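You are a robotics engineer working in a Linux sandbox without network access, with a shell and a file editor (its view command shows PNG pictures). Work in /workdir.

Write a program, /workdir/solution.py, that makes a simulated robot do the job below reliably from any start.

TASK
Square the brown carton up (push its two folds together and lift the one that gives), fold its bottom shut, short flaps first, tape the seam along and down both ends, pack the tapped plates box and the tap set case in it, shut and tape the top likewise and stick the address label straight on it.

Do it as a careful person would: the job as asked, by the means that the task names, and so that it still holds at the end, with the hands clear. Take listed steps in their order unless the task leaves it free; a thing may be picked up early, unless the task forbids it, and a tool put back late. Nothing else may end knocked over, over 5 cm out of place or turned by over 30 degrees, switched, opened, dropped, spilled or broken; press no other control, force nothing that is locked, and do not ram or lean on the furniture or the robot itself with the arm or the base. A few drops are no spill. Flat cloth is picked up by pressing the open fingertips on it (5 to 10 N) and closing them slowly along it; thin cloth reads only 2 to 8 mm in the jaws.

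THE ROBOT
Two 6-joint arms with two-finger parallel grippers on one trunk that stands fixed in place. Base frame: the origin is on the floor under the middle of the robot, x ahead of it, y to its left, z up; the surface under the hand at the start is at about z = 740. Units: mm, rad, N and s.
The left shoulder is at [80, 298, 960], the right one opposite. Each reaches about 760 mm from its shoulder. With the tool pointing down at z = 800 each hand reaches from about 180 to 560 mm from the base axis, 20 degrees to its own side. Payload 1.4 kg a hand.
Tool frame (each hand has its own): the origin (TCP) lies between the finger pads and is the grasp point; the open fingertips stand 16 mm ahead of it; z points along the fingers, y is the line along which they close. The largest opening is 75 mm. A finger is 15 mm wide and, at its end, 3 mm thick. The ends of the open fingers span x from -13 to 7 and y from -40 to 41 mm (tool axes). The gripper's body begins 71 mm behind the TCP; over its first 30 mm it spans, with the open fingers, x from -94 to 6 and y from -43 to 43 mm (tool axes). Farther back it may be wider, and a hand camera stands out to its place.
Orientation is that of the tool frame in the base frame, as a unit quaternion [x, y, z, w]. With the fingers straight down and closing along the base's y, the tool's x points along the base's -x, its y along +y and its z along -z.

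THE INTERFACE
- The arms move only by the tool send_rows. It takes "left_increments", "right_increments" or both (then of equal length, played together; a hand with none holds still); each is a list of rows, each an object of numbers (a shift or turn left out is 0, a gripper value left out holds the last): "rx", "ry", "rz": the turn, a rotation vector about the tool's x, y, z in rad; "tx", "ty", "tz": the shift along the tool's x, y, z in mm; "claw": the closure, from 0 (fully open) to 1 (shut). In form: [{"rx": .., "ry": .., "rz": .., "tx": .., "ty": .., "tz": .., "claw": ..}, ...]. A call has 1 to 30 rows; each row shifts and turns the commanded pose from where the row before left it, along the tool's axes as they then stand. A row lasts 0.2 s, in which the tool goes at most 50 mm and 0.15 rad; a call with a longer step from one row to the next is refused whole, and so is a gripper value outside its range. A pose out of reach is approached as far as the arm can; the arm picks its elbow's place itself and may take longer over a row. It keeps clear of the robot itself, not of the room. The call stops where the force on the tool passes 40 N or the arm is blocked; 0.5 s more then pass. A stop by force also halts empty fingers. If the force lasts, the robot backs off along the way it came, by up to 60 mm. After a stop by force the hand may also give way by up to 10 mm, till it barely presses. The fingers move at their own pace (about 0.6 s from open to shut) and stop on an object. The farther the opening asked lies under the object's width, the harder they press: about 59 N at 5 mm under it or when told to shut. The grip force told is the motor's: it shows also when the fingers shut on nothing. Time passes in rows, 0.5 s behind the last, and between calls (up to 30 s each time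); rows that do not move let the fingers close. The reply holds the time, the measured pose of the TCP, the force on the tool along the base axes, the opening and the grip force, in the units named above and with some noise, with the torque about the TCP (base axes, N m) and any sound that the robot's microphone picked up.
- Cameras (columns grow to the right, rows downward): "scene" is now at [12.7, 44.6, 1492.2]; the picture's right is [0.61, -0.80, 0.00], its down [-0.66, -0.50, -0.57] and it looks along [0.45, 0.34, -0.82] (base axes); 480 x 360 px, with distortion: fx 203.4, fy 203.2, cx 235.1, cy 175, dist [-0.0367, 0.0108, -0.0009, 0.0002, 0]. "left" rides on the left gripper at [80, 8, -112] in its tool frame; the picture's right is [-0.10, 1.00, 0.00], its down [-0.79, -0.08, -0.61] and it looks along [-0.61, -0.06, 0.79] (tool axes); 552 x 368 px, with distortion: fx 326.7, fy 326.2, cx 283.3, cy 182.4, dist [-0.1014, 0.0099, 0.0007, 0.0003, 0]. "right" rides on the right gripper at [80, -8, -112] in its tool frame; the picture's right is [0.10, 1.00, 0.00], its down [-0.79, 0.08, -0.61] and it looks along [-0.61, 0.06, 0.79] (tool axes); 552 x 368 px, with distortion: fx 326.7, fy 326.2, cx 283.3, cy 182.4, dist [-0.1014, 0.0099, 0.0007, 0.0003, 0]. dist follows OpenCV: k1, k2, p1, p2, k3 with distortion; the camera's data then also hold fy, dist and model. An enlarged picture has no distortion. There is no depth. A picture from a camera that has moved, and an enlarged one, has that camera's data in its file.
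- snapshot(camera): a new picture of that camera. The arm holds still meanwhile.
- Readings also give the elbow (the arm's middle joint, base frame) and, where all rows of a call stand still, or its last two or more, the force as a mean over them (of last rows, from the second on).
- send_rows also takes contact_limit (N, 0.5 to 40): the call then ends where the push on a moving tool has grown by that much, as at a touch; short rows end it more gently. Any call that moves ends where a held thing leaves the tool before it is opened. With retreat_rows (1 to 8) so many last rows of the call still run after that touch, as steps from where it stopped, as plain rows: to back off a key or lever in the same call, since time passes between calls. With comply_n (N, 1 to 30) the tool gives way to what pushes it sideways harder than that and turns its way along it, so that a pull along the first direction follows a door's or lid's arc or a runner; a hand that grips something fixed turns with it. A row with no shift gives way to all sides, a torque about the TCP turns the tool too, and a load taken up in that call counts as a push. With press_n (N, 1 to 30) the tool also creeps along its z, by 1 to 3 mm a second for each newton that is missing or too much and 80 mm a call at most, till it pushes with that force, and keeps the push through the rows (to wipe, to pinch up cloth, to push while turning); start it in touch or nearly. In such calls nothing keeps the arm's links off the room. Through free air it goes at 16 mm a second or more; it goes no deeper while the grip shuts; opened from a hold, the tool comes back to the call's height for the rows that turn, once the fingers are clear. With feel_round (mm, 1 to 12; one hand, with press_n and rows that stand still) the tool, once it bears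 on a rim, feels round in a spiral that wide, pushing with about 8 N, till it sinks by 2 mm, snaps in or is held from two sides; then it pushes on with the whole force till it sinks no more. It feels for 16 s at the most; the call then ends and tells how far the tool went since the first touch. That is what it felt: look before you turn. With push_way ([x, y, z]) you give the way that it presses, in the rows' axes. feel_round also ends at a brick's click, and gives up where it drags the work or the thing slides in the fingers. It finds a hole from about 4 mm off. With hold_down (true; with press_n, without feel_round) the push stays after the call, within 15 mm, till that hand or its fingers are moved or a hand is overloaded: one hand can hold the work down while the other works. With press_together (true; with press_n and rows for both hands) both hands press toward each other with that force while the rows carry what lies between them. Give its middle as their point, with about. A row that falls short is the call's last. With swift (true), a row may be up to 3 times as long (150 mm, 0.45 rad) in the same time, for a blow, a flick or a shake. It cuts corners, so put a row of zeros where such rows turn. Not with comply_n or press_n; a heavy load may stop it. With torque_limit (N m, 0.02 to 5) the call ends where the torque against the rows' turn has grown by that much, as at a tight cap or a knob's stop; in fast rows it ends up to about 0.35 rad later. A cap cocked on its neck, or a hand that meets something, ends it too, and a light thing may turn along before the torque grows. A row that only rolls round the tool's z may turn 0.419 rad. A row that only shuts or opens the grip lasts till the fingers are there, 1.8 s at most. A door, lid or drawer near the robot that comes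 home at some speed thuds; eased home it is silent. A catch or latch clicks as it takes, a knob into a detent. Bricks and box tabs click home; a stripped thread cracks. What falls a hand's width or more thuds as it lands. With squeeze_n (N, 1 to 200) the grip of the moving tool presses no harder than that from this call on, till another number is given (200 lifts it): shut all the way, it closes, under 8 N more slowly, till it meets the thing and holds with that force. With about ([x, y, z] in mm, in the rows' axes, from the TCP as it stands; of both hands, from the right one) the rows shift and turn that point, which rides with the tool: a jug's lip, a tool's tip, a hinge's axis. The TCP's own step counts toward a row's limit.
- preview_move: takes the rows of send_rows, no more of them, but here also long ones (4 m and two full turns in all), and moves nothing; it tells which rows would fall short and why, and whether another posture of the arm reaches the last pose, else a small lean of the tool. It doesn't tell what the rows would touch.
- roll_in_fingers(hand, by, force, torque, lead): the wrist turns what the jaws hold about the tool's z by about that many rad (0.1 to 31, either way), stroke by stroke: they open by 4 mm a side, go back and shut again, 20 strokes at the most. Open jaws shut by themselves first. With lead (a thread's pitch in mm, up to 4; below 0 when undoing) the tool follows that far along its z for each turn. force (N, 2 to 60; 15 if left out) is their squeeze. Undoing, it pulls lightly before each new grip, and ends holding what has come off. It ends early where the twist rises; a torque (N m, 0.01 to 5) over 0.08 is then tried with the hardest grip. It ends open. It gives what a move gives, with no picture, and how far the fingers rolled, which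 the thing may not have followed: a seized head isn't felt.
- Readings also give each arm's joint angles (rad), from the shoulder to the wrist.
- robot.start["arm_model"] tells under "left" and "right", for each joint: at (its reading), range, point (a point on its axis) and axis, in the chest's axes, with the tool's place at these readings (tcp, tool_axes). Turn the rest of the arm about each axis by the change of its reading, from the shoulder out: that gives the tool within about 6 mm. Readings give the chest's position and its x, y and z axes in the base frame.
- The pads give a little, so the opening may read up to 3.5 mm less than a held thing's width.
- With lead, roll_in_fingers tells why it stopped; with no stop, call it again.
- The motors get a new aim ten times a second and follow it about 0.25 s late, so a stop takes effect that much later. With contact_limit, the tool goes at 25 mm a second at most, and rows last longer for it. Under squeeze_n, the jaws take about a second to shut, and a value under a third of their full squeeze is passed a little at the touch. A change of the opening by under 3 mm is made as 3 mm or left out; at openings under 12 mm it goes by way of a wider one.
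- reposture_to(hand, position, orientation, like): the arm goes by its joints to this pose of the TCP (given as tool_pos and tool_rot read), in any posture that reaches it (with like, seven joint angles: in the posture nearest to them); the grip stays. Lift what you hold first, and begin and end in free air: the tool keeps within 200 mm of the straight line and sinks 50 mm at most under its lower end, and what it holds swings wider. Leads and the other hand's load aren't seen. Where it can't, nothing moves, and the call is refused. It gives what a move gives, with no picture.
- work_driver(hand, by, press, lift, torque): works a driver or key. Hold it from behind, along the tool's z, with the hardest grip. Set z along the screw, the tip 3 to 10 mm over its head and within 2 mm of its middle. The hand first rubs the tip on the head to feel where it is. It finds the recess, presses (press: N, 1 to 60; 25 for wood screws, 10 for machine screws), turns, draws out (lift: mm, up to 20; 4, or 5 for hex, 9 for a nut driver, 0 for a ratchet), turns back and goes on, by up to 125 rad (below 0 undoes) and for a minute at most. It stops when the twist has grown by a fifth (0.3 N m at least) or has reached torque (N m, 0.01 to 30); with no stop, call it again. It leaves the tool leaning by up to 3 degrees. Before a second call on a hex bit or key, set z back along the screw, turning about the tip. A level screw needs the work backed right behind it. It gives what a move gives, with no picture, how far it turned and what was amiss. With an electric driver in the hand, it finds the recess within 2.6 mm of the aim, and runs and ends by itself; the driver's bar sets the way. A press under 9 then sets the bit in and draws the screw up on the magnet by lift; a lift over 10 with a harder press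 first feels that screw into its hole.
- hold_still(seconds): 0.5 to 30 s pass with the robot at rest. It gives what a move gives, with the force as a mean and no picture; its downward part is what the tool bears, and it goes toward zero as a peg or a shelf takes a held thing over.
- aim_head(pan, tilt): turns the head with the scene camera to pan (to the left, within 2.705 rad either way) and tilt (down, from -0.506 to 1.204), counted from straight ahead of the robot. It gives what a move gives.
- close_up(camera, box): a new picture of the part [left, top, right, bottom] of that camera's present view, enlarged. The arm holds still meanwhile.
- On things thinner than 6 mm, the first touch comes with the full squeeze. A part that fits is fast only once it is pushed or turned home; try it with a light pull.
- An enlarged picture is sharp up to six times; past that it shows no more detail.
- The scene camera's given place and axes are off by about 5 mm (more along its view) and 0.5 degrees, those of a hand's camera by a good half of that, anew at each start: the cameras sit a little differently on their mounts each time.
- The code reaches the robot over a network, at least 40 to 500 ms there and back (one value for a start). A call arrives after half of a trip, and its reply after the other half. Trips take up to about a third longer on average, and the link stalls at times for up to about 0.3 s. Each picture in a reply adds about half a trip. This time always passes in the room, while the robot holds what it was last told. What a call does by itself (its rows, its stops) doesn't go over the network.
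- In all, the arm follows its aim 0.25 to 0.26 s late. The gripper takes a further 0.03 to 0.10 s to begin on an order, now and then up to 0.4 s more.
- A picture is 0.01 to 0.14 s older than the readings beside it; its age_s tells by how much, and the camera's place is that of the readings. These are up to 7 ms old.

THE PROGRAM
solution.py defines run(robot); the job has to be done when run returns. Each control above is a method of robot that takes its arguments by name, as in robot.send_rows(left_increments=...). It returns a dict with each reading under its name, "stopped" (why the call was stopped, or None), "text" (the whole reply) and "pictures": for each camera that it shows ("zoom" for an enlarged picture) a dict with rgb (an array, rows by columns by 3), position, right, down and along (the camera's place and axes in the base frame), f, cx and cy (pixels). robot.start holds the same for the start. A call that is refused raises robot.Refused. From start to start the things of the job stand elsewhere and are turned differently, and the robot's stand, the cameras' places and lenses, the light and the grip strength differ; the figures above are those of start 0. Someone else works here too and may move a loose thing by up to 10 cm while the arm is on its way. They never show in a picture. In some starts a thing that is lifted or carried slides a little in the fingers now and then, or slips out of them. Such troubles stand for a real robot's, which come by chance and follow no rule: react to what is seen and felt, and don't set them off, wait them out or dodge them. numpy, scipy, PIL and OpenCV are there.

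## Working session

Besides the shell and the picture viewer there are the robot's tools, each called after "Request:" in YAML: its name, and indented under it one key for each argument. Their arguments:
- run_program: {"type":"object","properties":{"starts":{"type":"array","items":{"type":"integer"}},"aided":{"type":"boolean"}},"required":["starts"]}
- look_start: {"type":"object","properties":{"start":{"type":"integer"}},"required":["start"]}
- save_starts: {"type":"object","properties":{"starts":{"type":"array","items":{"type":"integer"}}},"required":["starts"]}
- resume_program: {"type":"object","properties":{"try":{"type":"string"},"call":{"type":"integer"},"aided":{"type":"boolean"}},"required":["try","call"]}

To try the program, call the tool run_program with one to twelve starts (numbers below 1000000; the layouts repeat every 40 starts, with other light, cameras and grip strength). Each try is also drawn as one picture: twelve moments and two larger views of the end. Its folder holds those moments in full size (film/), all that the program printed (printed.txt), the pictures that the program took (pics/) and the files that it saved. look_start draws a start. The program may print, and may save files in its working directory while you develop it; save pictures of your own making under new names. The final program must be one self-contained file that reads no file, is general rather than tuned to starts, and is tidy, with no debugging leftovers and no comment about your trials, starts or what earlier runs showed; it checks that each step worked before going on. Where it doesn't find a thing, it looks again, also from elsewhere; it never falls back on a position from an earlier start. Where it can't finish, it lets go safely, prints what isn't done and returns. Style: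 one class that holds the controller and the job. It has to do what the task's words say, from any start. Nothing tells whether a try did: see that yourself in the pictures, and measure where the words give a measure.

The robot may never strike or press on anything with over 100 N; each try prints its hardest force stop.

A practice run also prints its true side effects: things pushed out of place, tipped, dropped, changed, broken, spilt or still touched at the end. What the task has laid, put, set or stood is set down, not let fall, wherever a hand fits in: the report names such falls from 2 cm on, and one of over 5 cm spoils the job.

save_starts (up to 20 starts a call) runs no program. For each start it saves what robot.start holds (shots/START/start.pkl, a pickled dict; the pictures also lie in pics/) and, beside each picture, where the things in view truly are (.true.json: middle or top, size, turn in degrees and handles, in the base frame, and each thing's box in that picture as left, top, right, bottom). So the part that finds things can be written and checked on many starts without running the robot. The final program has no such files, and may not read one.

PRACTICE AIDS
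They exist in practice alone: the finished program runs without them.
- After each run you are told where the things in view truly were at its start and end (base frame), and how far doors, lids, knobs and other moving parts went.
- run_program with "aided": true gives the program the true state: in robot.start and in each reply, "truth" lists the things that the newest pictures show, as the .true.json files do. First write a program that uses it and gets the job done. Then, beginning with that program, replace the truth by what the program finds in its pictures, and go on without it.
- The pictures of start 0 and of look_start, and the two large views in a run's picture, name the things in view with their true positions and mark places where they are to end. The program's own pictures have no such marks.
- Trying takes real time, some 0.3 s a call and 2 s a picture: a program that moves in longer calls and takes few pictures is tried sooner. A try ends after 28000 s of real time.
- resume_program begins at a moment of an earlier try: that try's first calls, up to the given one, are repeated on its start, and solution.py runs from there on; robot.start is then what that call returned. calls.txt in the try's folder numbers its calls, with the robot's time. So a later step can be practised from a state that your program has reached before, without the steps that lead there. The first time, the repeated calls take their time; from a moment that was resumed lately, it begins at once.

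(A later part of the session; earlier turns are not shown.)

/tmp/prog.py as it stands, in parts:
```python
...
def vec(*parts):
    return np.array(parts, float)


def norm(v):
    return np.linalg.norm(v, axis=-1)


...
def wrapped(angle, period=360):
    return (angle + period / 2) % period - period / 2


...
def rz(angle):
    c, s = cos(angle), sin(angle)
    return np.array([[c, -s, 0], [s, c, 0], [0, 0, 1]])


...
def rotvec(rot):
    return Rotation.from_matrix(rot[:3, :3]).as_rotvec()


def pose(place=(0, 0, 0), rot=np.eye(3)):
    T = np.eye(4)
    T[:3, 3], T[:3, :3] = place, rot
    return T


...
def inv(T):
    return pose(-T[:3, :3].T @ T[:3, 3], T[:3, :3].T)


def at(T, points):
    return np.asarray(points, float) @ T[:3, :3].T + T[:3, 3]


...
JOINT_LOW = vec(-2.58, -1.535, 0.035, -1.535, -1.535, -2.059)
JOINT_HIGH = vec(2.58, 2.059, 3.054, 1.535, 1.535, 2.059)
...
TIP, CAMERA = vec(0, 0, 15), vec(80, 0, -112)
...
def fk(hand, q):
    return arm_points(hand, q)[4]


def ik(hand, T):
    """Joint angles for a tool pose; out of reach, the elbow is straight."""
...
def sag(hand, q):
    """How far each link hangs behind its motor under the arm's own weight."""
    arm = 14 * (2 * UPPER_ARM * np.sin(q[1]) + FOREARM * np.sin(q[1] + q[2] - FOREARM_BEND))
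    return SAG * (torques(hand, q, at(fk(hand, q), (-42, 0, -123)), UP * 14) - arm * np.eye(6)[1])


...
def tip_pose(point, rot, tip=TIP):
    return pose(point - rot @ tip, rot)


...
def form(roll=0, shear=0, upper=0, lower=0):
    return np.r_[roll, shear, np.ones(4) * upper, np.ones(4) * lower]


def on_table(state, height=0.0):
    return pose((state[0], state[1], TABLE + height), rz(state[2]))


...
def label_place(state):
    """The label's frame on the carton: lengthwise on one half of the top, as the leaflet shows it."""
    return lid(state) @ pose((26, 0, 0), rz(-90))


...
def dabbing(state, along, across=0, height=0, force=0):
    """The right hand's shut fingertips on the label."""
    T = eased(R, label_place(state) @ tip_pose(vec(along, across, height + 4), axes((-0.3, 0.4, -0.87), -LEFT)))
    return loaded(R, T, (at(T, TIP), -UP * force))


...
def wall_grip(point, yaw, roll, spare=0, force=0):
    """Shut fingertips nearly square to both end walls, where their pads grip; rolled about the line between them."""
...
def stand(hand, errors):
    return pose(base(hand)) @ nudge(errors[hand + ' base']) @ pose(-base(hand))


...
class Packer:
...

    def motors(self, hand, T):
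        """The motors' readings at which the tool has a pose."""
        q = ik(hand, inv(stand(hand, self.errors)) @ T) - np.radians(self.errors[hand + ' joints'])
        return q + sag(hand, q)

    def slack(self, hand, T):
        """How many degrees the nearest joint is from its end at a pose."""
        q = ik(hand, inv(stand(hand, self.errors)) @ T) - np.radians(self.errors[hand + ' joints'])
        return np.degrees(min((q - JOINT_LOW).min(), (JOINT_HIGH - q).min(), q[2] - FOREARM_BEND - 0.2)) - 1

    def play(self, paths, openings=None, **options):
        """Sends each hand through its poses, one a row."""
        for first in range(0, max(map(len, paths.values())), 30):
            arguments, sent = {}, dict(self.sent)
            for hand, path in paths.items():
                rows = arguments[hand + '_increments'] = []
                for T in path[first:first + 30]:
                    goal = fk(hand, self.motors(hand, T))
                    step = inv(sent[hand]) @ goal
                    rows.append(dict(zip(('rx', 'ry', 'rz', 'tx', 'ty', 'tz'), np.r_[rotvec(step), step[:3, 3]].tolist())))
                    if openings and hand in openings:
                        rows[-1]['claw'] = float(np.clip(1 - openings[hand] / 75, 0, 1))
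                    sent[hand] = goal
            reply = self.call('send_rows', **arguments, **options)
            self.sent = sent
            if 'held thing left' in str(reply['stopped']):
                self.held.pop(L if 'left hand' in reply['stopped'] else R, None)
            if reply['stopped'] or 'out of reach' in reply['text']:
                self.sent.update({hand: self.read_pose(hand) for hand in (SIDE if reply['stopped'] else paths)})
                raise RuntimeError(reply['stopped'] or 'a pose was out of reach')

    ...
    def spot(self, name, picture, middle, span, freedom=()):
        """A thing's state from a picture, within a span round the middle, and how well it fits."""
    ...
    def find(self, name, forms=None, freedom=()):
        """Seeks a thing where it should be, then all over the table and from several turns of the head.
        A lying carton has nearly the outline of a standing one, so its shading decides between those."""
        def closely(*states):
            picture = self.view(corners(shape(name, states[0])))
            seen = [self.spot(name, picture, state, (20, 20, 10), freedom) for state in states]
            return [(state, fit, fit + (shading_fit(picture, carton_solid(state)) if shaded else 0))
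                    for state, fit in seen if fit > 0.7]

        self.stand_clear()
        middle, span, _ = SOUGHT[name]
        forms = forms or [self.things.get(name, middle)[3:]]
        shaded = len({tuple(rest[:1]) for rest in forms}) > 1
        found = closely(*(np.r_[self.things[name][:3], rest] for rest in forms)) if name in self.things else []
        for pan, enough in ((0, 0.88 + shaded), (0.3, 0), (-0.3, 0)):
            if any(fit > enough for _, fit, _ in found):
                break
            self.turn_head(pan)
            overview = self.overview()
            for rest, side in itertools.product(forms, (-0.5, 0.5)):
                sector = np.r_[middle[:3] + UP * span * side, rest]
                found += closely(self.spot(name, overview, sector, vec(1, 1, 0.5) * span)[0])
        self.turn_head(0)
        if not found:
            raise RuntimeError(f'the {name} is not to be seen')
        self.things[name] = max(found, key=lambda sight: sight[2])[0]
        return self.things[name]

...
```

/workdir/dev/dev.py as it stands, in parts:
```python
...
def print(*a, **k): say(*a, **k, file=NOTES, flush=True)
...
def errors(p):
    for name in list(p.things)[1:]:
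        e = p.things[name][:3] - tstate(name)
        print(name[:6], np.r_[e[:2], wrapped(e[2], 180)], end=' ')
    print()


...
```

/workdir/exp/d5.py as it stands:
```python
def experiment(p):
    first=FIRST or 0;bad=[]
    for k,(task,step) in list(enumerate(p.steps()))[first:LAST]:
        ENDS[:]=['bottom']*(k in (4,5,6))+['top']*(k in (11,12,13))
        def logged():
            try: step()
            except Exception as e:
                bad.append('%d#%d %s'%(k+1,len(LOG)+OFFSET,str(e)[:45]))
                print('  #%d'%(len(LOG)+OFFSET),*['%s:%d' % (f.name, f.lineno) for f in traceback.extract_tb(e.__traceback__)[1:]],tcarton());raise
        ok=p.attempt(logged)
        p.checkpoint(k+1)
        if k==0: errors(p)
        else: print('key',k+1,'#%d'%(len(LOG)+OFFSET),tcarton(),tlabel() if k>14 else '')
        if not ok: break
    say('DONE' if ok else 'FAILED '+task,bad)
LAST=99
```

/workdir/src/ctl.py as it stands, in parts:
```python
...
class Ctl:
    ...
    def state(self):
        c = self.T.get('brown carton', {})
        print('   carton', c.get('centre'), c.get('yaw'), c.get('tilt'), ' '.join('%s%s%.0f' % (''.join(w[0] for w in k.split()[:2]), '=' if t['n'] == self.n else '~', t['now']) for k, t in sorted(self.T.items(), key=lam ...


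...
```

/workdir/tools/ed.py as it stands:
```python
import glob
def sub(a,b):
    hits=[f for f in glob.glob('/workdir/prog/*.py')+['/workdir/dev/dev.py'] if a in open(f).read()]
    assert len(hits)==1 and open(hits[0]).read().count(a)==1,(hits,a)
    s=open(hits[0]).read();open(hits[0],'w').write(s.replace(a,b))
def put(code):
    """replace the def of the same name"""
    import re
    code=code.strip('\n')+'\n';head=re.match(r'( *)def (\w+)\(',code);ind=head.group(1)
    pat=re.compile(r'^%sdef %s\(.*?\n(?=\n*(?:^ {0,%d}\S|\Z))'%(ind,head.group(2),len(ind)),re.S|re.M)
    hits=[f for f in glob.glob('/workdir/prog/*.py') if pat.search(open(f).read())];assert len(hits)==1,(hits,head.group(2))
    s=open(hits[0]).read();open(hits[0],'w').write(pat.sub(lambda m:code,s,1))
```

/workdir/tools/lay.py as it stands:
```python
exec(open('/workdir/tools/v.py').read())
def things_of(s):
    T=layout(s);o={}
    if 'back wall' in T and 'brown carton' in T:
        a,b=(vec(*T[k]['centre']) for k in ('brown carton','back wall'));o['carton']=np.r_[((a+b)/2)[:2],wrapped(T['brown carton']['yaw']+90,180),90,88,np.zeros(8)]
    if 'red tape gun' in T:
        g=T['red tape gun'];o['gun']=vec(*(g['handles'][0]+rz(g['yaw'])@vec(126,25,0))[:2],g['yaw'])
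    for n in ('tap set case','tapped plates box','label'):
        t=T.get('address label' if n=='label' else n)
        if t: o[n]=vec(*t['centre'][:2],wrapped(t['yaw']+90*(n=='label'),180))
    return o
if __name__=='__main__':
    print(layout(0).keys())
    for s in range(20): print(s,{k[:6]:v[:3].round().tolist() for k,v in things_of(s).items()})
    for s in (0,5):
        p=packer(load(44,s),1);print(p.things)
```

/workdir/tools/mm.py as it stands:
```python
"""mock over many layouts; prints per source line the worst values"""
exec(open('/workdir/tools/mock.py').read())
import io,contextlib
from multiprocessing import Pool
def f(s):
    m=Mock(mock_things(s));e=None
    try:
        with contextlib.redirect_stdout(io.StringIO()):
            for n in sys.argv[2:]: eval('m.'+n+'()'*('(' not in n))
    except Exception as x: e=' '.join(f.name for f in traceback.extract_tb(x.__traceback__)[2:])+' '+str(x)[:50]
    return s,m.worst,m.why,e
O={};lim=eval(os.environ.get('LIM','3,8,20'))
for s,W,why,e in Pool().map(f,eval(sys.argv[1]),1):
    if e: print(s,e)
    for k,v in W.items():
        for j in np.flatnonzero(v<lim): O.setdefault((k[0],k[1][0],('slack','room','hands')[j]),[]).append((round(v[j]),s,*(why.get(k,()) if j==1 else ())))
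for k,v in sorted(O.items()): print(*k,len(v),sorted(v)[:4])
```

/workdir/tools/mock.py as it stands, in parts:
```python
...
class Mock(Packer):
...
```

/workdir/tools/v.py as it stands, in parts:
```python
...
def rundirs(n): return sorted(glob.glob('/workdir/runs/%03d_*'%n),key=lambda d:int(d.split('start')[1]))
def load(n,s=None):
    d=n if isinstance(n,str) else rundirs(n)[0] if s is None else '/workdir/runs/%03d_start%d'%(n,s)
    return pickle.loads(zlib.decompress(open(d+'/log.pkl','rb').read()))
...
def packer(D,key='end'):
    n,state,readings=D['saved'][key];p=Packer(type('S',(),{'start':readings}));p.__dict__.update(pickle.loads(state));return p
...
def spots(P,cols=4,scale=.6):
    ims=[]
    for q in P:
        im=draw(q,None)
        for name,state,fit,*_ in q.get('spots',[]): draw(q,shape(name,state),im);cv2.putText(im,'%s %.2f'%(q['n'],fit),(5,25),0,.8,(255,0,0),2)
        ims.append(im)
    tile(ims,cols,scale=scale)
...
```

Request:
run_program:
  starts: [12,13,16,17,18,19]
  aided: true

```text
start 12: the program ran to its end; ended at 1279 s after 665 calls; force stops 0; side effects: none; picture: runs/080_start12/film.png
truly, at the start (base frame, mm): brown carton middle [456.0, -53.0, 742.0], turned -97.0 degrees; tapped plates box middle [302.0, 198.0, 762.0], turned 4.0 degrees; brown carton inside top [416.0, -48.0, 813.0], turned -97.0 degrees; tap set case middle [518.0, 185.0, 754.0], turned -92.0 degrees; address label middle [650.0, 175.0, 815.0], turned -86.0 degrees; brown carton front bottom flap middle [375.0, -43.0, 742.0], turned to 0.0 degrees (shut 90.0, open 0.0); brown carton left bottom flap middle [382.0, -14.0, 748.0], turned to 0.0 degrees (shut 90.0, open 0.0); brown carton back bottom flap middle [358.0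, -182.0, 751.0], turned to 0.0 degrees (shut 90.0, open 0.0); brown carton left wall middle [459.0, -23.0, 748.0], turned to 2.0 degrees (shut 90.0, open 0.0); brown carton back wall middle [439.0, -192.0, 751.0], turned to 178.0 degrees (shut 90.0, open 0.0); brown carton left top flap middle [536.0, -32.0, 748.0], turned to 0.0 degrees (shut 90.0, open 0.0); brown carton front top flap middle [536.0, -63.0, 742.0], turned to 0.0 degrees (shut 90.0, open 0.0); brown carton back top flap middle [520.0, -202.0, 751.0], turned to 0.0 degrees (shut 90.0, open 0.0); label feeder middle [676.0, 176.0, 777.0], turned -86.0 degrees; red tape gun middle [490.0, -380.0, 769.0], turned 0.0 degrees; knurled thumb nut middle [153.0, 508.0, 773.0], turned 0.0 degrees
truly, at the end (base frame, mm): brown carton middle [453.0, 14.0, 787.0], turned -37.0 degrees; tapped plates box middle [377.0, -58.0, 769.0], turned -36.0 degrees; address label middle [429.0, -19.0, 835.0], turned -127.0 degrees
truly, parts that move: brown carton front bottom flap turns from 90 (shut) to 0 (open) degrees: 0 at the start, 0 to 90.4 on the way, 90 at the end; brown carton left bottom flap turns from 90 (shut) to 0 (open) degrees: 0 at the start, -1 to 99.5 on the way, 89.7 at the end; brown carton back bottom flap turns from 90 (shut) to 0 (open) degrees: 0 at the start, 0 to 90.4 on the way, 90 at the end; brown carton left wall turns from 90 (shut) to 0 (open) degrees: 2 at the start, 2 to 135 on the way, 88.4 at the end; brown carton back wall turns from 90 (shut) to 0 (open) degrees: 178 at the start, 45 to 178 on the way, 91.6 at the end; brown carton left top flap turns from 90 (shut) to 0 (open) degrees: 0 at the start, -0.2 to 98 on the way, 90 at the end; brown carton front top flap turns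 from 90 (shut) to 0 (open) degrees: 0 at the start, -1.6 to 90.4 on the way, 90.3 at the end; brown carton back top flap turns from 90 (shut) to 0 (open) degrees: 0 at the start, -1.5 to 90.4 on the way, 90.3 at the end
FAILED press the label down ['2#160 stopped in row 5 (left hand): the held thing ', '17#605 a pose was out of reach', '17#614 a pose was out of reach', '17#624 a pose was out of reach', '17#633 a pose was out of reach', '17#643 a pose was out of reach', '17#652 a pose was out of reach']

start 13: the program ran to its end; ended at 1356 s after 634 calls; force stops 0; side effects: none; picture: runs/080_start13/film.png
truly, at the start (base frame, mm): brown carton middle [425.0, -72.0, 742.0], turned -85.0 degrees; tapped plates box middle [343.0, 181.0, 762.0], turned 148.0 degrees; brown carton inside top [385.0, -76.0, 813.0], turned -85.0 degrees; tap set case middle [448.0, 189.0, 754.0], turned -93.0 degrees; address label middle [546.0, 237.0, 815.0], turned -91.0 degrees; brown carton front bottom flap middle [344.0, -80.0, 742.0], turned to 0.0 degrees (shut 90.0, open 0.0); brown carton left bottom flap middle [345.0, -49.0, 748.0], turned to 0.0 degrees (shut 90.0, open 0.0); brown carton back bottom flap middle [356.0, -219.0, 751.0], turned to 0.0 degrees (shut 90.0, open 0.0); brown carton left wall middle [422.0, -42.0, 748.0], turned to 2.0 degrees (shut 90.0, open 0.0); brown carton back wall middle [437.0, -212.0, 751.0], turned to 178.0 degrees (shut 90.0, open 0.0); label feeder middle [572.0, 237.0, 777.0], turned -91.0 degrees; brown carton left top flap middle [499.0, -36.0, 748.0], turned to 0.0 degrees (shut 90.0, open 0.0); brown carton front top flap middle [506.0, -65.0, 742.0], turned to 0.0 degrees (shut 90.0, open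 0.0); brown carton back top flap middle [518.0, -205.0, 751.0], turned to 0.0 degrees (shut 90.0, open 0.0); knurled thumb nut middle [153.0, 508.0, 773.0], turned 0.0 degrees; red tape gun middle [481.0, -420.0, 769.0], turned 17.0 degrees
truly, at the end (base frame, mm): brown carton middle [457.0, 10.0, 787.0], turned -37.0 degrees; tapped plates box middle [385.0, -59.0, 769.0], turned 144.0 degrees; address label middle [433.0, -21.0, 835.0], turned -126.0 degrees
truly, parts that move: brown carton front bottom flap turns from 90 (shut) to 0 (open) degrees: 0 at the start, 0 to 90.4 on the way, 90 at the end; brown carton left bottom flap turns from 90 (shut) to 0 (open) degrees: 0 at the start, -1.1 to 99.6 on the way, 89.7 at the end; brown carton back bottom flap turns from 90 (shut) to 0 (open) degrees: 0 at the start, -0.2 to 90.4 on the way, 90 at the end; brown carton left wall turns from 90 (shut) to 0 (open) degrees: 2 at the start, 2 to 135 on the way, 89 at the end; brown carton back wall turns from 90 (shut) to 0 (open) degrees: 178 at the start, 45 to 178 on the way, 91 at the end; brown carton left top flap turns from 90 (shut) to 0 (open) degrees: 0 at the start, 0 to 98.1 on the way, 90 at the end; brown carton front top flap turns from 90 (shut) to 0 (open) degrees: 0 at the start, -0.7 to 90.4 on the way, 90.3 at the end; brown carton back top flap turns from 90 (shut) to 0 (open) degrees: 0 at the start, -1.1 to 90.4 on the way, 90.2 at the end
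DONE []

start 16: the program ran to its end; ended at 1455 s after 587 calls; force stops 0; side effects: none; picture: runs/080_start16/film.png
truly, at the start (base frame, mm): brown carton middle [399.0, 14.0, 742.0], turned -84.0 degrees; tapped plates box middle [394.0, 205.0, 762.0], turned -32.0 degrees; brown carton inside top [359.0, 10.0, 813.0], turned -84.0 degrees; tap set case middle [391.0, 370.0, 754.0], turned -168.0 degrees; address label middle [637.0, 281.0, 815.0], turned -65.0 degrees; brown carton front bottom flap middle [318.0, 6.0, 742.0], turned to 0.0 degrees (shut 90.0, open 0.0); brown carton left bottom flap middle [319.0, 37.0, 748.0], turned to 0.0 degrees (shut 90.0, open 0.0); brown carton back bottom flap middle [331.0, -133.0, 751.0], turned to 0.0 degrees (shut 90.0, open 0.0); brown carton left wall middle [396.0, 44.0, 748.0], turned to 2.0 degrees (shut 90.0, open 0.0); brown carton back wall middle [412.0, -125.0, 751.0], turned to 178.0 degrees (shut 90.0, open 0.0); brown carton left top flap middle [473.0, 52.0, 748.0], turned to 0.0 degrees (shut 90.0, open 0.0); brown carton front top flap middle [480.0, 22.0, 742.0], turned to 0.0 degrees (shut 90.0, open 0.0); brown carton back top flap middle [493.0, -117.0, 751.0], turned to 0.0 degrees (shut 90.0, open 0.0); thick washer middle [213.0, 501.0, 774.0], turned 0.0 degrees; label feeder middle [661.0, 292.0, 777.0], turned -65.0 degrees; leaflet middle [695.0, -21.0, 873.0], turned -88.0 degrees
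truly, at the end (base frame, mm): brown carton middle [451.0, 18.0, 787.0], turned -36.0 degrees; tapped plates box middle [377.0, -52.0, 769.0], turned -34.0 degrees; address label middle [428.0, -17.0, 835.0], turned -125.0 degrees
truly, parts that move: brown carton front bottom flap turns from 90 (shut) to 0 (open) degrees: 0 at the start, 0 to 90.3 on the way, 90 at the end; brown carton left bottom flap turns from 90 (shut) to 0 (open) degrees: 0 at the start, -0.8 to 100.6 on the way, 89.7 at the end; brown carton back bottom flap turns from 90 (shut) to 0 (open) degrees: 0 at the start, 0 to 90.4 on the way, 90 at the end; brown carton left wall turns from 90 (shut) to 0 (open) degrees: 2 at the start, 2 to 135 on the way, 87.3 at the end; brown carton back wall turns from 90 (shut) to 0 (open) degrees: 178 at the start, 45 to 178 on the way, 92.7 at the end; brown carton left top flap turns from 90 (shut) to 0 (open) degrees: 0 at the start, 0 to 99 on the way, 89.9 at the end; brown carton front top flap turns from 90 (shut) to 0 (open) degrees: 0 at the start, -0.9 to 90.3 on the way, 90.3 at the end; brown carton back top flap turns from 90 (shut) to 0 (open) degrees: 0 at the start, -0.7 to 90.4 on the way, 90.2 at the end
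DONE []

start 17: the program ran to its end; ended at 1278 s after 630 calls; force stops 0; side effects: none; picture: runs/080_start17/film.png
truly, at the start (base frame, mm): brown carton middle [372.0, -23.0, 742.0], turned -84.0 degrees; tapped plates box middle [286.0, 150.0, 762.0], turned 138.0 degrees; brown carton inside top [333.0, -27.0, 813.0], turned -84.0 degrees; tap set case middle [483.0, 198.0, 754.0], turned 113.0 degrees; address label middle [612.0, 228.0, 815.0], turned -96.0 degrees; brown carton left bottom flap middle [292.0, -1.0, 748.0], turned to 0.0 degrees (shut 90.0, open 0.0); brown carton front bottom flap middle [291.0, -32.0, 742.0], turned to 0.0 degrees (shut 90.0, open 0.0); brown carton left wall middle [369.0, 7.0, 748.0], turned to 2.0 degrees (shut 90.0, open 0.0); brown carton back bottom flap middle [306.0, -171.0, 751.0], turned to 0.0 degrees (shut 90.0, open 0.0); brown carton back wall middle [387.0, -162.0, 751.0], turned to 178.0 degrees (shut 90.0, open 0.0); brown carton left top flap middle [446.0, 15.0, 748.0], turned to 0.0 degrees (shut 90.0, open 0.0); brown carton front top flap middle [453.0, -14.0, 742.0], turned to 0.0 degrees (shut 90.0, open 0.0); brown carton back top flap middle [468.0, -153.0, 751.0], turned to 0.0 degrees (shut 90.0, open 0.0); thick washer middle [213.0, 451.0, 774.0], turned 0.0 degrees; knurled thumb nut middle [213.0, 508.0, 773.0], turned 0.0 degrees; label feeder middle [638.0, 225.0, 777.0], turned -96.0 degrees
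truly, at the end (base frame, mm): brown carton middle [442.0, 31.0, 787.0], turned -33.0 degrees; tapped plates box middle [370.0, -43.0, 769.0], turned 148.0 degrees; address label middle [417.0, -5.0, 836.0], turned -123.0 degrees
truly, parts that move: brown carton left bottom flap turns from 90 (shut) to 0 (open) degrees: 0 at the start, -1.3 to 102.1 on the way, 89.7 at the end; brown carton front bottom flap turns from 90 (shut) to 0 (open) degrees: 0 at the start, 0 to 90.4 on the way, 90 at the end; brown carton left wall turns from 90 (shut) to 0 (open) degrees: 2 at the start, 2 to 135 on the way, 88.3 at the end; brown carton back bottom flap turns from 90 (shut) to 0 (open) degrees: 0 at the start, 0 to 90.4 on the way, 90 at the end; brown carton back wall turns from 90 (shut) to 0 (open) degrees: 178 at the start, 45 to 178 on the way, 91.7 at the end; brown carton left top flap turns from 90 (shut) to 0 (open) degrees: 0 at the start, -0.1 to 97.6 on the way, 90 at the end; brown carton front top flap turns from 90 (shut) to 0 (open) degrees: 0 at the start, -0.6 to 90.4 on the way, 90.3 at the end; brown carton back top flap turns from 90 (shut) to 0 (open) degrees: 0 at the start, -1.4 to 90.4 on the way, 90.2 at the end
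DONE []

start 18: the program ran to its end; ended at 1315 s after 634 calls; force stops 0; side effects: none; picture: runs/080_start18/film.png
truly, at the start (base frame, mm): tapped plates box middle [501.0, 128.0, 762.0], turned 142.0 degrees; brown carton inside top [416.0, -58.0, 813.0], turned -74.0 degrees; tap set case middle [524.0, 285.0, 754.0], turned 79.0 degrees; address label middle [631.0, 167.0, 815.0], turned -78.0 degrees; knurled thumb nut middle [213.0, 508.0, 773.0], turned 0.0 degrees; drill bush middle [213.0, 565.0, 759.0], turned 0.0 degrees; thick washer middle [213.0, 451.0, 774.0], turned 0.0 degrees; jig parts board middle [183.0, 565.0, 759.0], turned 0.0 degrees; brown carton front bottom flap middle [376.0, -69.0, 742.0], turned to 0.0 degrees (shut 90.0, open 0.0); brown carton left bottom flap middle [372.0, -39.0, 748.0], turned to 0.0 degrees (shut 90.0, open 0.0); brown carton back bottom flap middle [415.0, -204.0, 751.0], turned to 0.0 degrees (shut 90.0, open 0.0); brown carton left wall middle [446.0, -18.0, 748.0], turned to 2.0 degrees (shut 90.0, open 0.0); brown carton back wall middle [493.0, -181.0, 751.0], turned to 178.0 degrees (shut 90.0, open 0.0); brown carton left top flap middle [520.0, 3.0, 748.0], turned to 0.0 degrees (shut 90.0, open 0.0); brown carton front top flap middle [533.0, -24.0, 742.0], turned to 0.0 degrees (shut 90.0, open 0.0); brown carton back top flap middle [571.0, -159.0, 751.0], turned to 0.0 degrees (shut 90.0, open 0.0)
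truly, at the end (base frame, mm): brown carton middle [443.0, 27.0, 787.0], turned -34.0 degrees; tapped plates box middle [369.0, -47.0, 769.0], turned 144.0 degrees; address label middle [418.0, -10.0, 835.0], turned -123.0 degrees
truly, parts that move: brown carton front bottom flap turns from 90 (shut) to 0 (open) degrees: 0 at the start, 0 to 90.4 on the way, 90 at the end; brown carton left bottom flap turns from 90 (shut) to 0 (open) degrees: 0 at the start, -1.1 to 100.8 on the way, 89.7 at the end; brown carton back bottom flap turns from 90 (shut) to 0 (open) degrees: 0 at the start, -0.1 to 90.4 on the way, 90 at the end; brown carton left wall turns from 90 (shut) to 0 (open) degrees: 2 at the start, 2 to 135 on the way, 88.3 at the end; brown carton back wall turns from 90 (shut) to 0 (open) degrees: 178 at the start, 45 to 178 on the way, 91.7 at the end; brown carton left top flap turns from 90 (shut) to 0 (open) degrees: 0 at the start, -0.2 to 97.3 on the way, 90 at the end; brown carton front top flap turns from 90 (shut) to 0 (open) degrees: 0 at the start, 0 to 90.4 on the way, 90.3 at the end; brown carton back top flap turns from 90 (shut) to 0 (open) degrees: 0 at the start, -1.2 to 90.4 on the way, 90.3 at the end
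DONE ['11#455 stopped in row 1 (left hand): the held thing ']

start 19: the program ran to its end; ended at 1353 s after 605 calls; force stops 0; side effects: none; picture: runs/080_start19/film.png
truly, at the start (base frame, mm): brown carton middle [412.0, -10.0, 742.0], turned -90.0 degrees; tapped plates box middle [283.0, 189.0, 762.0], turned 40.0 degrees; brown carton inside top [372.0, -10.0, 813.0], turned -90.0 degrees; tap set case middle [418.0, 320.0, 754.0], turned 0.0 degrees; address label middle [572.0, 240.0, 815.0], turned -90.0 degrees; brown carton front bottom flap middle [331.0, -10.0, 742.0], turned to 0.0 degrees (shut 90.0, open 0.0); brown carton back bottom flap middle [331.0, -150.0, 751.0], turned to 0.0 degrees (shut 90.0, open 0.0); brown carton left bottom flap middle [335.0, 20.0, 748.0], turned to 0.0 degrees (shut 90.0, open 0.0); brown carton left wall middle [412.0, 20.0, 748.0], turned to 2.0 degrees (shut 90.0, open 0.0); brown carton back wall middle [412.0, -150.0, 751.0], turned to 178.0 degrees (shut 90.0, open 0.0); brown carton left top flap middle [489.0, 20.0, 748.0], turned to 0.0 degrees (shut 90.0, open 0.0); brown carton front top flap middle [493.0, -10.0, 742.0], turned to 0.0 degrees (shut 90.0, open 0.0); brown carton back top flap middle [493.0, -150.0, 751.0], turned to 0.0 degrees (shut 90.0, open 0.0); label feeder middle [598.0, 240.0, 777.0], turned -90.0 degrees; red tape gun middle [451.0, -376.0, 769.0], turned 10.0 degrees; thick washer middle [103.0, 501.0, 774.0], turned 0.0 degrees
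truly, at the end (base frame, mm): brown carton middle [456.0, 17.0, 787.0], turned -36.0 degrees; tapped plates box middle [381.0, -54.0, 769.0], turned -36.0 degrees; address label middle [431.0, -20.0, 835.0], turned -125.0 degrees
truly, parts that move: brown carton front bottom flap turns from 90 (shut) to 0 (open) degrees: 0 at the start, 0 to 90.4 on the way, 90 at the end; brown carton back bottom flap turns from 90 (shut) to 0 (open) degrees: 0 at the start, 0 to 90.4 on the way, 90 at the end; brown carton left bottom flap turns from 90 (shut) to 0 (open) degrees: 0 at the start, -1.4 to 100.5 on the way, 89.7 at the end; brown carton left wall turns from 90 (shut) to 0 (open) degrees: 2 at the start, 2 to 135 on the way, 87.7 at the end; brown carton back wall turns from 90 (shut) to 0 (open) degrees: 178 at the start, 45 to 178 on the way, 92.3 at the end; brown carton left top flap turns from 90 (shut) to 0 (open) degrees: 0 at the start, -0.7 to 98.4 on the way, 90 at the end; brown carton front top flap turns from 90 (shut) to 0 (open) degrees: 0 at the start, -0.8 to 90.4 on the way, 90.3 at the end; brown carton back top flap turns from 90 (shut) to 0 (open) degrees: 0 at the start, -2.2 to 90.4 on the way, 90.2 at the end
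DONE []
```

```bash
cd /workdir; for s in 12 13 16 17 18 19; do echo == $s; cat runs/080_start$s/notes.txt | grep -v '^key\|^Trouble\|^label\|#6[1-9]' | cut -c1-230; done; python3 - <<'E'
exec(open('tools/v.py').read())
for r in (78,79,80):
    for d in rundirs(r):
        p=packer(load(d),1);print(d[-7:],p.errors['left joints'],p.errors['right joints'])
E
```

```text
== 12
  #160 ['park', 'put', 'travel'] stopped in row 5 (left hand): the held thing left the tool; the commanded pose is now the measured one []
  #160 square:1288 make_room:1254 park:1222 put:1200 travel:989 play:884 [ 447.5 -122.5  746.5] yaw -7 tilt 0 wall [2.0] 
  there? label scene True [ 0.5  0.1 -0.1] 0.83 pic 163
  #605 ['press_label', 'approach', 'travel']  ['right hand out of reach, approached as far as the arm can: row 11 (row 11: joint 6 at its end (1 is at the shoulder); short by 30.0 mm and 0.105 rad)']
  #605 press_label:1655 approach:1093 travel:989 play:884 [411.  -44.5 787. ] yaw 53 tilt 90 wall [88.4] 
calls 665 pics 176 cpu 78
== 13
  there? carton scene True [ 0.3 -0.7 -0.2] 0.84 pic 108
  there? label scene True [ 0.1  0.1 -0.1] 0.81 pic 181
  there? carton scene True [ 0.3 -0.2  0.2] 0.84 pic 187
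calls 634 pics 195 cpu 82
== 16
  there? label scene True [ 0.6 -0.5  0. ] 0.79 pic 157
calls 587 pics 165 cpu 70
== 17
  there? carton scene True [ 0.1  0.1 -0.1] 0.85 pic 121
  there? carton scene True [-0.8  1.2 -0.5] 0.82 pic 171
  there? label scene True [ 0.5  0.2 -0.8] 0.83 pic 187
  there? carton scene True [ 0.7 -0.3  0.1] 0.81 pic 188
  there? carton scene True [0.1 0.1 0. ] 0.85 pic 190
calls 630 pics 195 cpu 84
== 18
  there? gun right True [ 1.1 -5.4 -0.9] 0.98 pic 101
  #455 ['pack', 'approach', 'travel'] stopped in row 1 (left hand): the held thing left the tool; the commanded pose is now the measured one []
  #455 <lambda>:1719 pack:1613 approach:1093 travel:989 play:884 [407.5 -33.5 787. ] yaw 57 tilt 90 wall [88.3]  STALE
calls 634 pics 171 cpu 77
== 19
  there? label scene True [ 0.8 -0.1  1.1] 0.83 pic 165
calls 605 pics 173 cpu 73
_start3 [ 0.7  0.   0.1 -1.2 -2.4 -1.9] [-0.3  0.2  0.1 -1.3  1.  -1.5]
_start7 [-0.5 -0.3  0.2 -1.2 -0.3 -0.8] [-0.4  0.1  0.5  1.4  0.4 -0.5]
_start8 [-0.1  0.4 -0.   0.8  0.2  7.4] [-0.1  0.5 -1.   4.5 -0.5 -1.3]
_start9 [ 0.4 -0.   0.2 -2.3 -0.2  0.3] [-0.2  0.2 -0.6 -1.7  1.6 -5. ]
start10 [ 0.3  0.2 -0.3  0.5  0.3 -2.8] [-0.2  0.6 -0.8 -0.7  2.3 -0.5]
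start11 [-0.   0.2  0.5  3.   0.8  0.5] [0.2 0.6 0.6 1.5 0.9 2.8]
start12 [ 0.6  0.6 -0.   4.8 -0.6  0.9] [ 0.7  0.3 -0.5 -2.6  0.5  0.2]
start13 [ 0.9  0.4 -1.8  7.5 -0.8 -1.4] [ 1.1  0.1 -0.2 -2.1 -0.5  2.9]
start14 [ 0.5 -0.1  0.1  2.6 -0.1  2.2] [ 0.7 -0.1 -0.  -0.1  0.   0.7]
start15 [-0.6  0.3  0.5 -0.2  0.1  1.8] [ 0.2  0.7 -0.5  4.5 -1.9 -3.7]
start12 [ 0.6  0.6 -0.1  4.8 -0.6  0.9] [ 0.6  0.2 -0.4 -2.6  0.5  0.2]
start13 [ 0.9  0.4 -1.8  7.5 -0.8 -1.4] [ 1.1  0.1 -0.1 -2.1 -0.5  2.8]
start16 [ 0.1  0.3  0.5 -0.5  0.6  2.4] [ 0.7  0.4 -0.3 -0.5 -1.9  2.2]
start17 [-0.   0.3  0.1 -3.2 -1.4  1. ] [-0.7 -0.1 -0.5  1.4  1.1  0.8]
start18 [ 0.7  0.2 -0.1  1.6 -1.4 -2.2] [ 0.8 -0.1  0.4 -2.2 -2.1 -0.9]
start19 [-0.3  0.2  0.   1.2  2.7 -0.3] [ 0.3  0.5  0.2  0.3 -0.7 -1.2]
```

```bash
cd /workdir && python3 - <<'E'
exec(open('tools/v.py').read())
D=load(80,12)
P=[q for q in D['pics'] if 595<q['n']<606]
for q in P: print(q['n'],[(s[1][:5].round(),round(s[2],2)) for s in q.get('spots',[])])
print(np.degrees(ik(R,D['log'][604]['tool'][R])),np.degrees(ik(R,dabbing(np.r_[405,-40,54,form(0,0,90,90)],0,height=40))))
spots(P[-3:],3,.6)
E
CMD=1 LIM=9,-99,0 OMP_NUM_THREADS=1 python3 tools/mm.py "[12,13,16,15]" whole press_label
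```

```text
601 [(array([408., -41.,  54.,   0.,   0.]), np.float64(0.82))]
602 [(array([ 408.,  -40., -127.,    0.,    0.]), np.float64(0.78)), (array([408., -40.,  54.,   0.,   0.]), np.float64(0.77))]
603 [(array([ 407.,  -41., -126.,    0.,    0.]), np.float64(0.97))]
604 [(array([407., -41.,  54.,   0.,   0.]), np.float64(0.97))]
[ 14.7  23.6  85.1  76.7 -14.2 117.7] [ 29.4  37.3  76.8  50.5  26.  -17. ]
12 whole tape run_tape the roller does not get over the carton's edge
13 whole tape run_tape the roller does not get over the carton's edge
16 whole tape run_tape the roller does not get over the carton's edge
15 whole tape run_tape the roller does not get over the carton's edge
approach:1093 l slack 4 [(6, 12), (6, 13), (6, 15), (6, 16)]
approach:1093 r slack 4 [(8, 12), (8, 13), (8, 15), (8, 16)]
crease_short:1438 r slack 3 [(5, 12), (5, 13), (5, 15)]
crease_short:1443 l slack 4 [(6, 12), (6, 13), (6, 15), (6, 16)]
put:1200 l slack 1 [(8, 13)]
put:1200 r slack 1 [(8, 16)]
run_tape:1552 l slack 1 [(8, 13)]
stand_clear:996 l slack 4 [(6, 12), (6, 13), (6, 15), (6, 16)]
stand_clear:996 r slack 4 [(8, 12), (8, 13), (8, 15), (8, 16)]
tip_over:1364 l slack 4 [(8, 12), (8, 13), (8, 15), (8, 16)]
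tip_over:1364 r slack 4 [(8, 12), (8, 13), (8, 15), (8, 16)]
tip_over:1365 l slack 4 [(7, 12), (7, 13), (7, 15), (7, 16)]
tip_over:1365 r slack 1 [(9, 15)]
tip_over:1366 l slack 4 [(7, 12), (7, 13), (7, 15), (7, 16)]
tip_over:1366 r slack 4 [(8, 12), (8, 15), (8, 16), (9, 13)]
tip_over:1367 l slack 4 [(7, 12), (7, 13), (7, 15), (7, 16)]
tip_over:1367 r slack 4 [(8, 12), (8, 15), (8, 16), (9, 13)]
tip_over:1368 l slack 4 [(7, 12), (7, 13), (7, 15), (7, 16)]
tip_over:1368 r slack 4 [(8, 12), (8, 13), (8, 15), (8, 16)]
```

View /workdir/view/a.png

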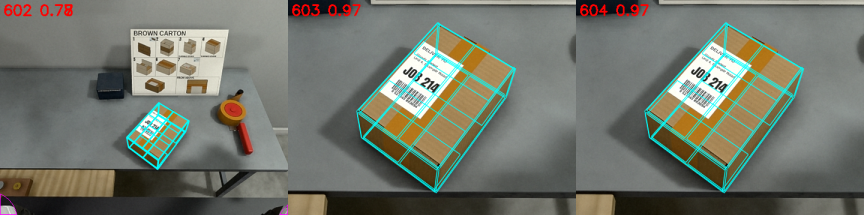

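```bash
cd /workdir && cat > /tmp/a.py <<'E'
exec(open('tools/ed.py').read())
sub('''                found += closely(self.spot(name, overview, sector, vec(1, 1, 0.5) * span)[0])
''','''                state = self.spot(name, overview, sector, vec(1, 1, 0.5) * span)[0]
                state[2] = middle[2] + wrapped(state[2] - middle[2], 360 if name == 'gun' else 180)
                found += closely(state)
''')
sub("pose((26, 0, 0), rz(-90))","pose((24, 0, 0), rz(-90))")
put('''    def motors(self, hand, T):
        """The pose to be sent for a true one. Where a joint would pass its end, the tool leans about its tip."""
        q = ik(hand, inv(stand(hand, self.errors)) @ T) - np.radians(self.errors[hand + ' joints'])
        sent = wanted = fk(hand, q + sag(hand, q))
        for _ in range(20):
            q = ik(hand, sent)
            if (JOINT_LOW < q).all() and (q < JOINT_HIGH).all() and norm(rotvec(inv(wanted) @ sent)) < 0.3:
                return sent
            sent = tip_pose(at(wanted, TIP), fk(hand, np.clip(q, JOINT_LOW + 0.01, JOINT_HIGH - 0.01))[:3, :3])
        raise RuntimeError(f"a pose is out of the {hand} hand's reach")
''')
sub("goal = fk(hand, self.motors(hand, T))","goal = self.motors(hand, T)")
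E
python3 /tmp/a.py; grep -n "motors(" prog/* dev/* tools/*.py | cut -c1-110; python3 - <<'E'
import pickle
s=pickle.load(open('/workdir/shots/0/start.pkl','rb'))
m=s['arm_model']['left'];print([j['range'] for j in (m['joints'] if isinstance(m,dict) else m)])
exec(open('/workdir/tools/mock.py').read())
m=Mock({});r=np.random.default_rng(1);bad=0;e=[]
for k in range(300):
    q=r.uniform((-1,0,1.2,-1,-1,-1),(1,.7,2.4,1,1,1));j=r.integers(3,6);q[j]=r.choice((-1,1))*(JOINT_HIGH[j]+.08)
    T=fk(L,q)
    try: e.append(np.degrees(norm(rotvec(inv(T)@m.motors(L,T)))))
    except RuntimeError: bad+=1;print(j,end=' ')
print(bad,np.percentile(e,(50,90,100)))
E
```

```text
prog/30_motion.py:40:    def motors(self, hand, T):
prog/30_motion.py:63:                    goal = self.motors(hand, T)
tools/cal6.py:14:            q=Packer.motors(type('X',(),{'errors':free}),h,T);o.append(at(true_tool(h,q,true)Traceback (most recent call last):
  File "<stdin>", line 3, in <module>
KeyError: 'joints'
```

```bash
cd /workdir && python3 - <<'E'
import pickle,re
s=pickle.load(open('/workdir/shots/0/start.pkl','rb'))
print(re.findall(r"'range': (\[.*?\])",str(s['arm_model']['left'])))
exec(open('/workdir/tools/mock.py').read())
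m=Mock({});r=np.random.default_rng(1);bad=[];e=[]
for k in range(300):
    q=r.uniform((-1,0,1.2,-1,-1,-1),(1,.7,2.4,1,1,1));j=r.integers(3,6);q[j]=r.choice((-1,1))*(JOINT_HIGH[j]+(.03 if j==4 else .08))
    T=fk(L,q)
    try: e.append(np.degrees(norm(rotvec(inv(T)@m.motors(L,T)))))
    except RuntimeError: bad+=[j]
print(np.bincount(bad),np.percentile(e,(50,90,100)))
for pt,roll,sp,f in(((-60,0,72),-40,35,0),((-60,0,72),-40,0,5),((0,0,200),-33,0,5),((0,0,110),-33,0,5)):
    print([np.degrees(ik(h,T)) for h,T in wall_grip(at(on_table(vec(390,0,0)),pt),0,roll,sp,f).items()])
E
```

```text
['[[-2.58309, 3.01942]']
[ 0  0  0 10] [ 4.6  6.  13.6]
[array([  2.7,  37.8, 128.2,  15.7, -79. ,  41.8]), array([ -2.7,  36.6, 128.3,  16.9,  79. , -41.8])]
[array([ -4.2,  36.6, 133.6, -11. , -78.2,  18.8]), array([  4.2,  35.3, 133.7,  -9.7,  78.2, -18.8])]
[array([ -3.4,  25.1, 110.5,  27.5, -78.5,  15.9]), array([  3.4,  24.4, 110. ,  28.8,  78.5, -15.9])]
[array([ -3.4,  38. , 115.3,   9.8, -78.5,  15.9]), array([  3.4,  37. , 115.2,  10.9,  78.5, -15.9])]
```

```bash
cd /workdir && OMP_NUM_THREADS=1 python3 tools/mm.py "[12,13]" whole | cut -c1-100 && ./build exp/d5.py
```

```text
run_tape:1562 r hands 2 [(5, 12), (5, 13)]
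run_tape:1563 r hands 2 [(17, 12), (17, 13)]
take_label:1645 l room 2 [(0, 12, 'label', -86), (0, 13, 'label', -86)]
take_label:1646 l room 2 [(1, 12, 'label', -44), (1, 13, 'label', -44)]
```

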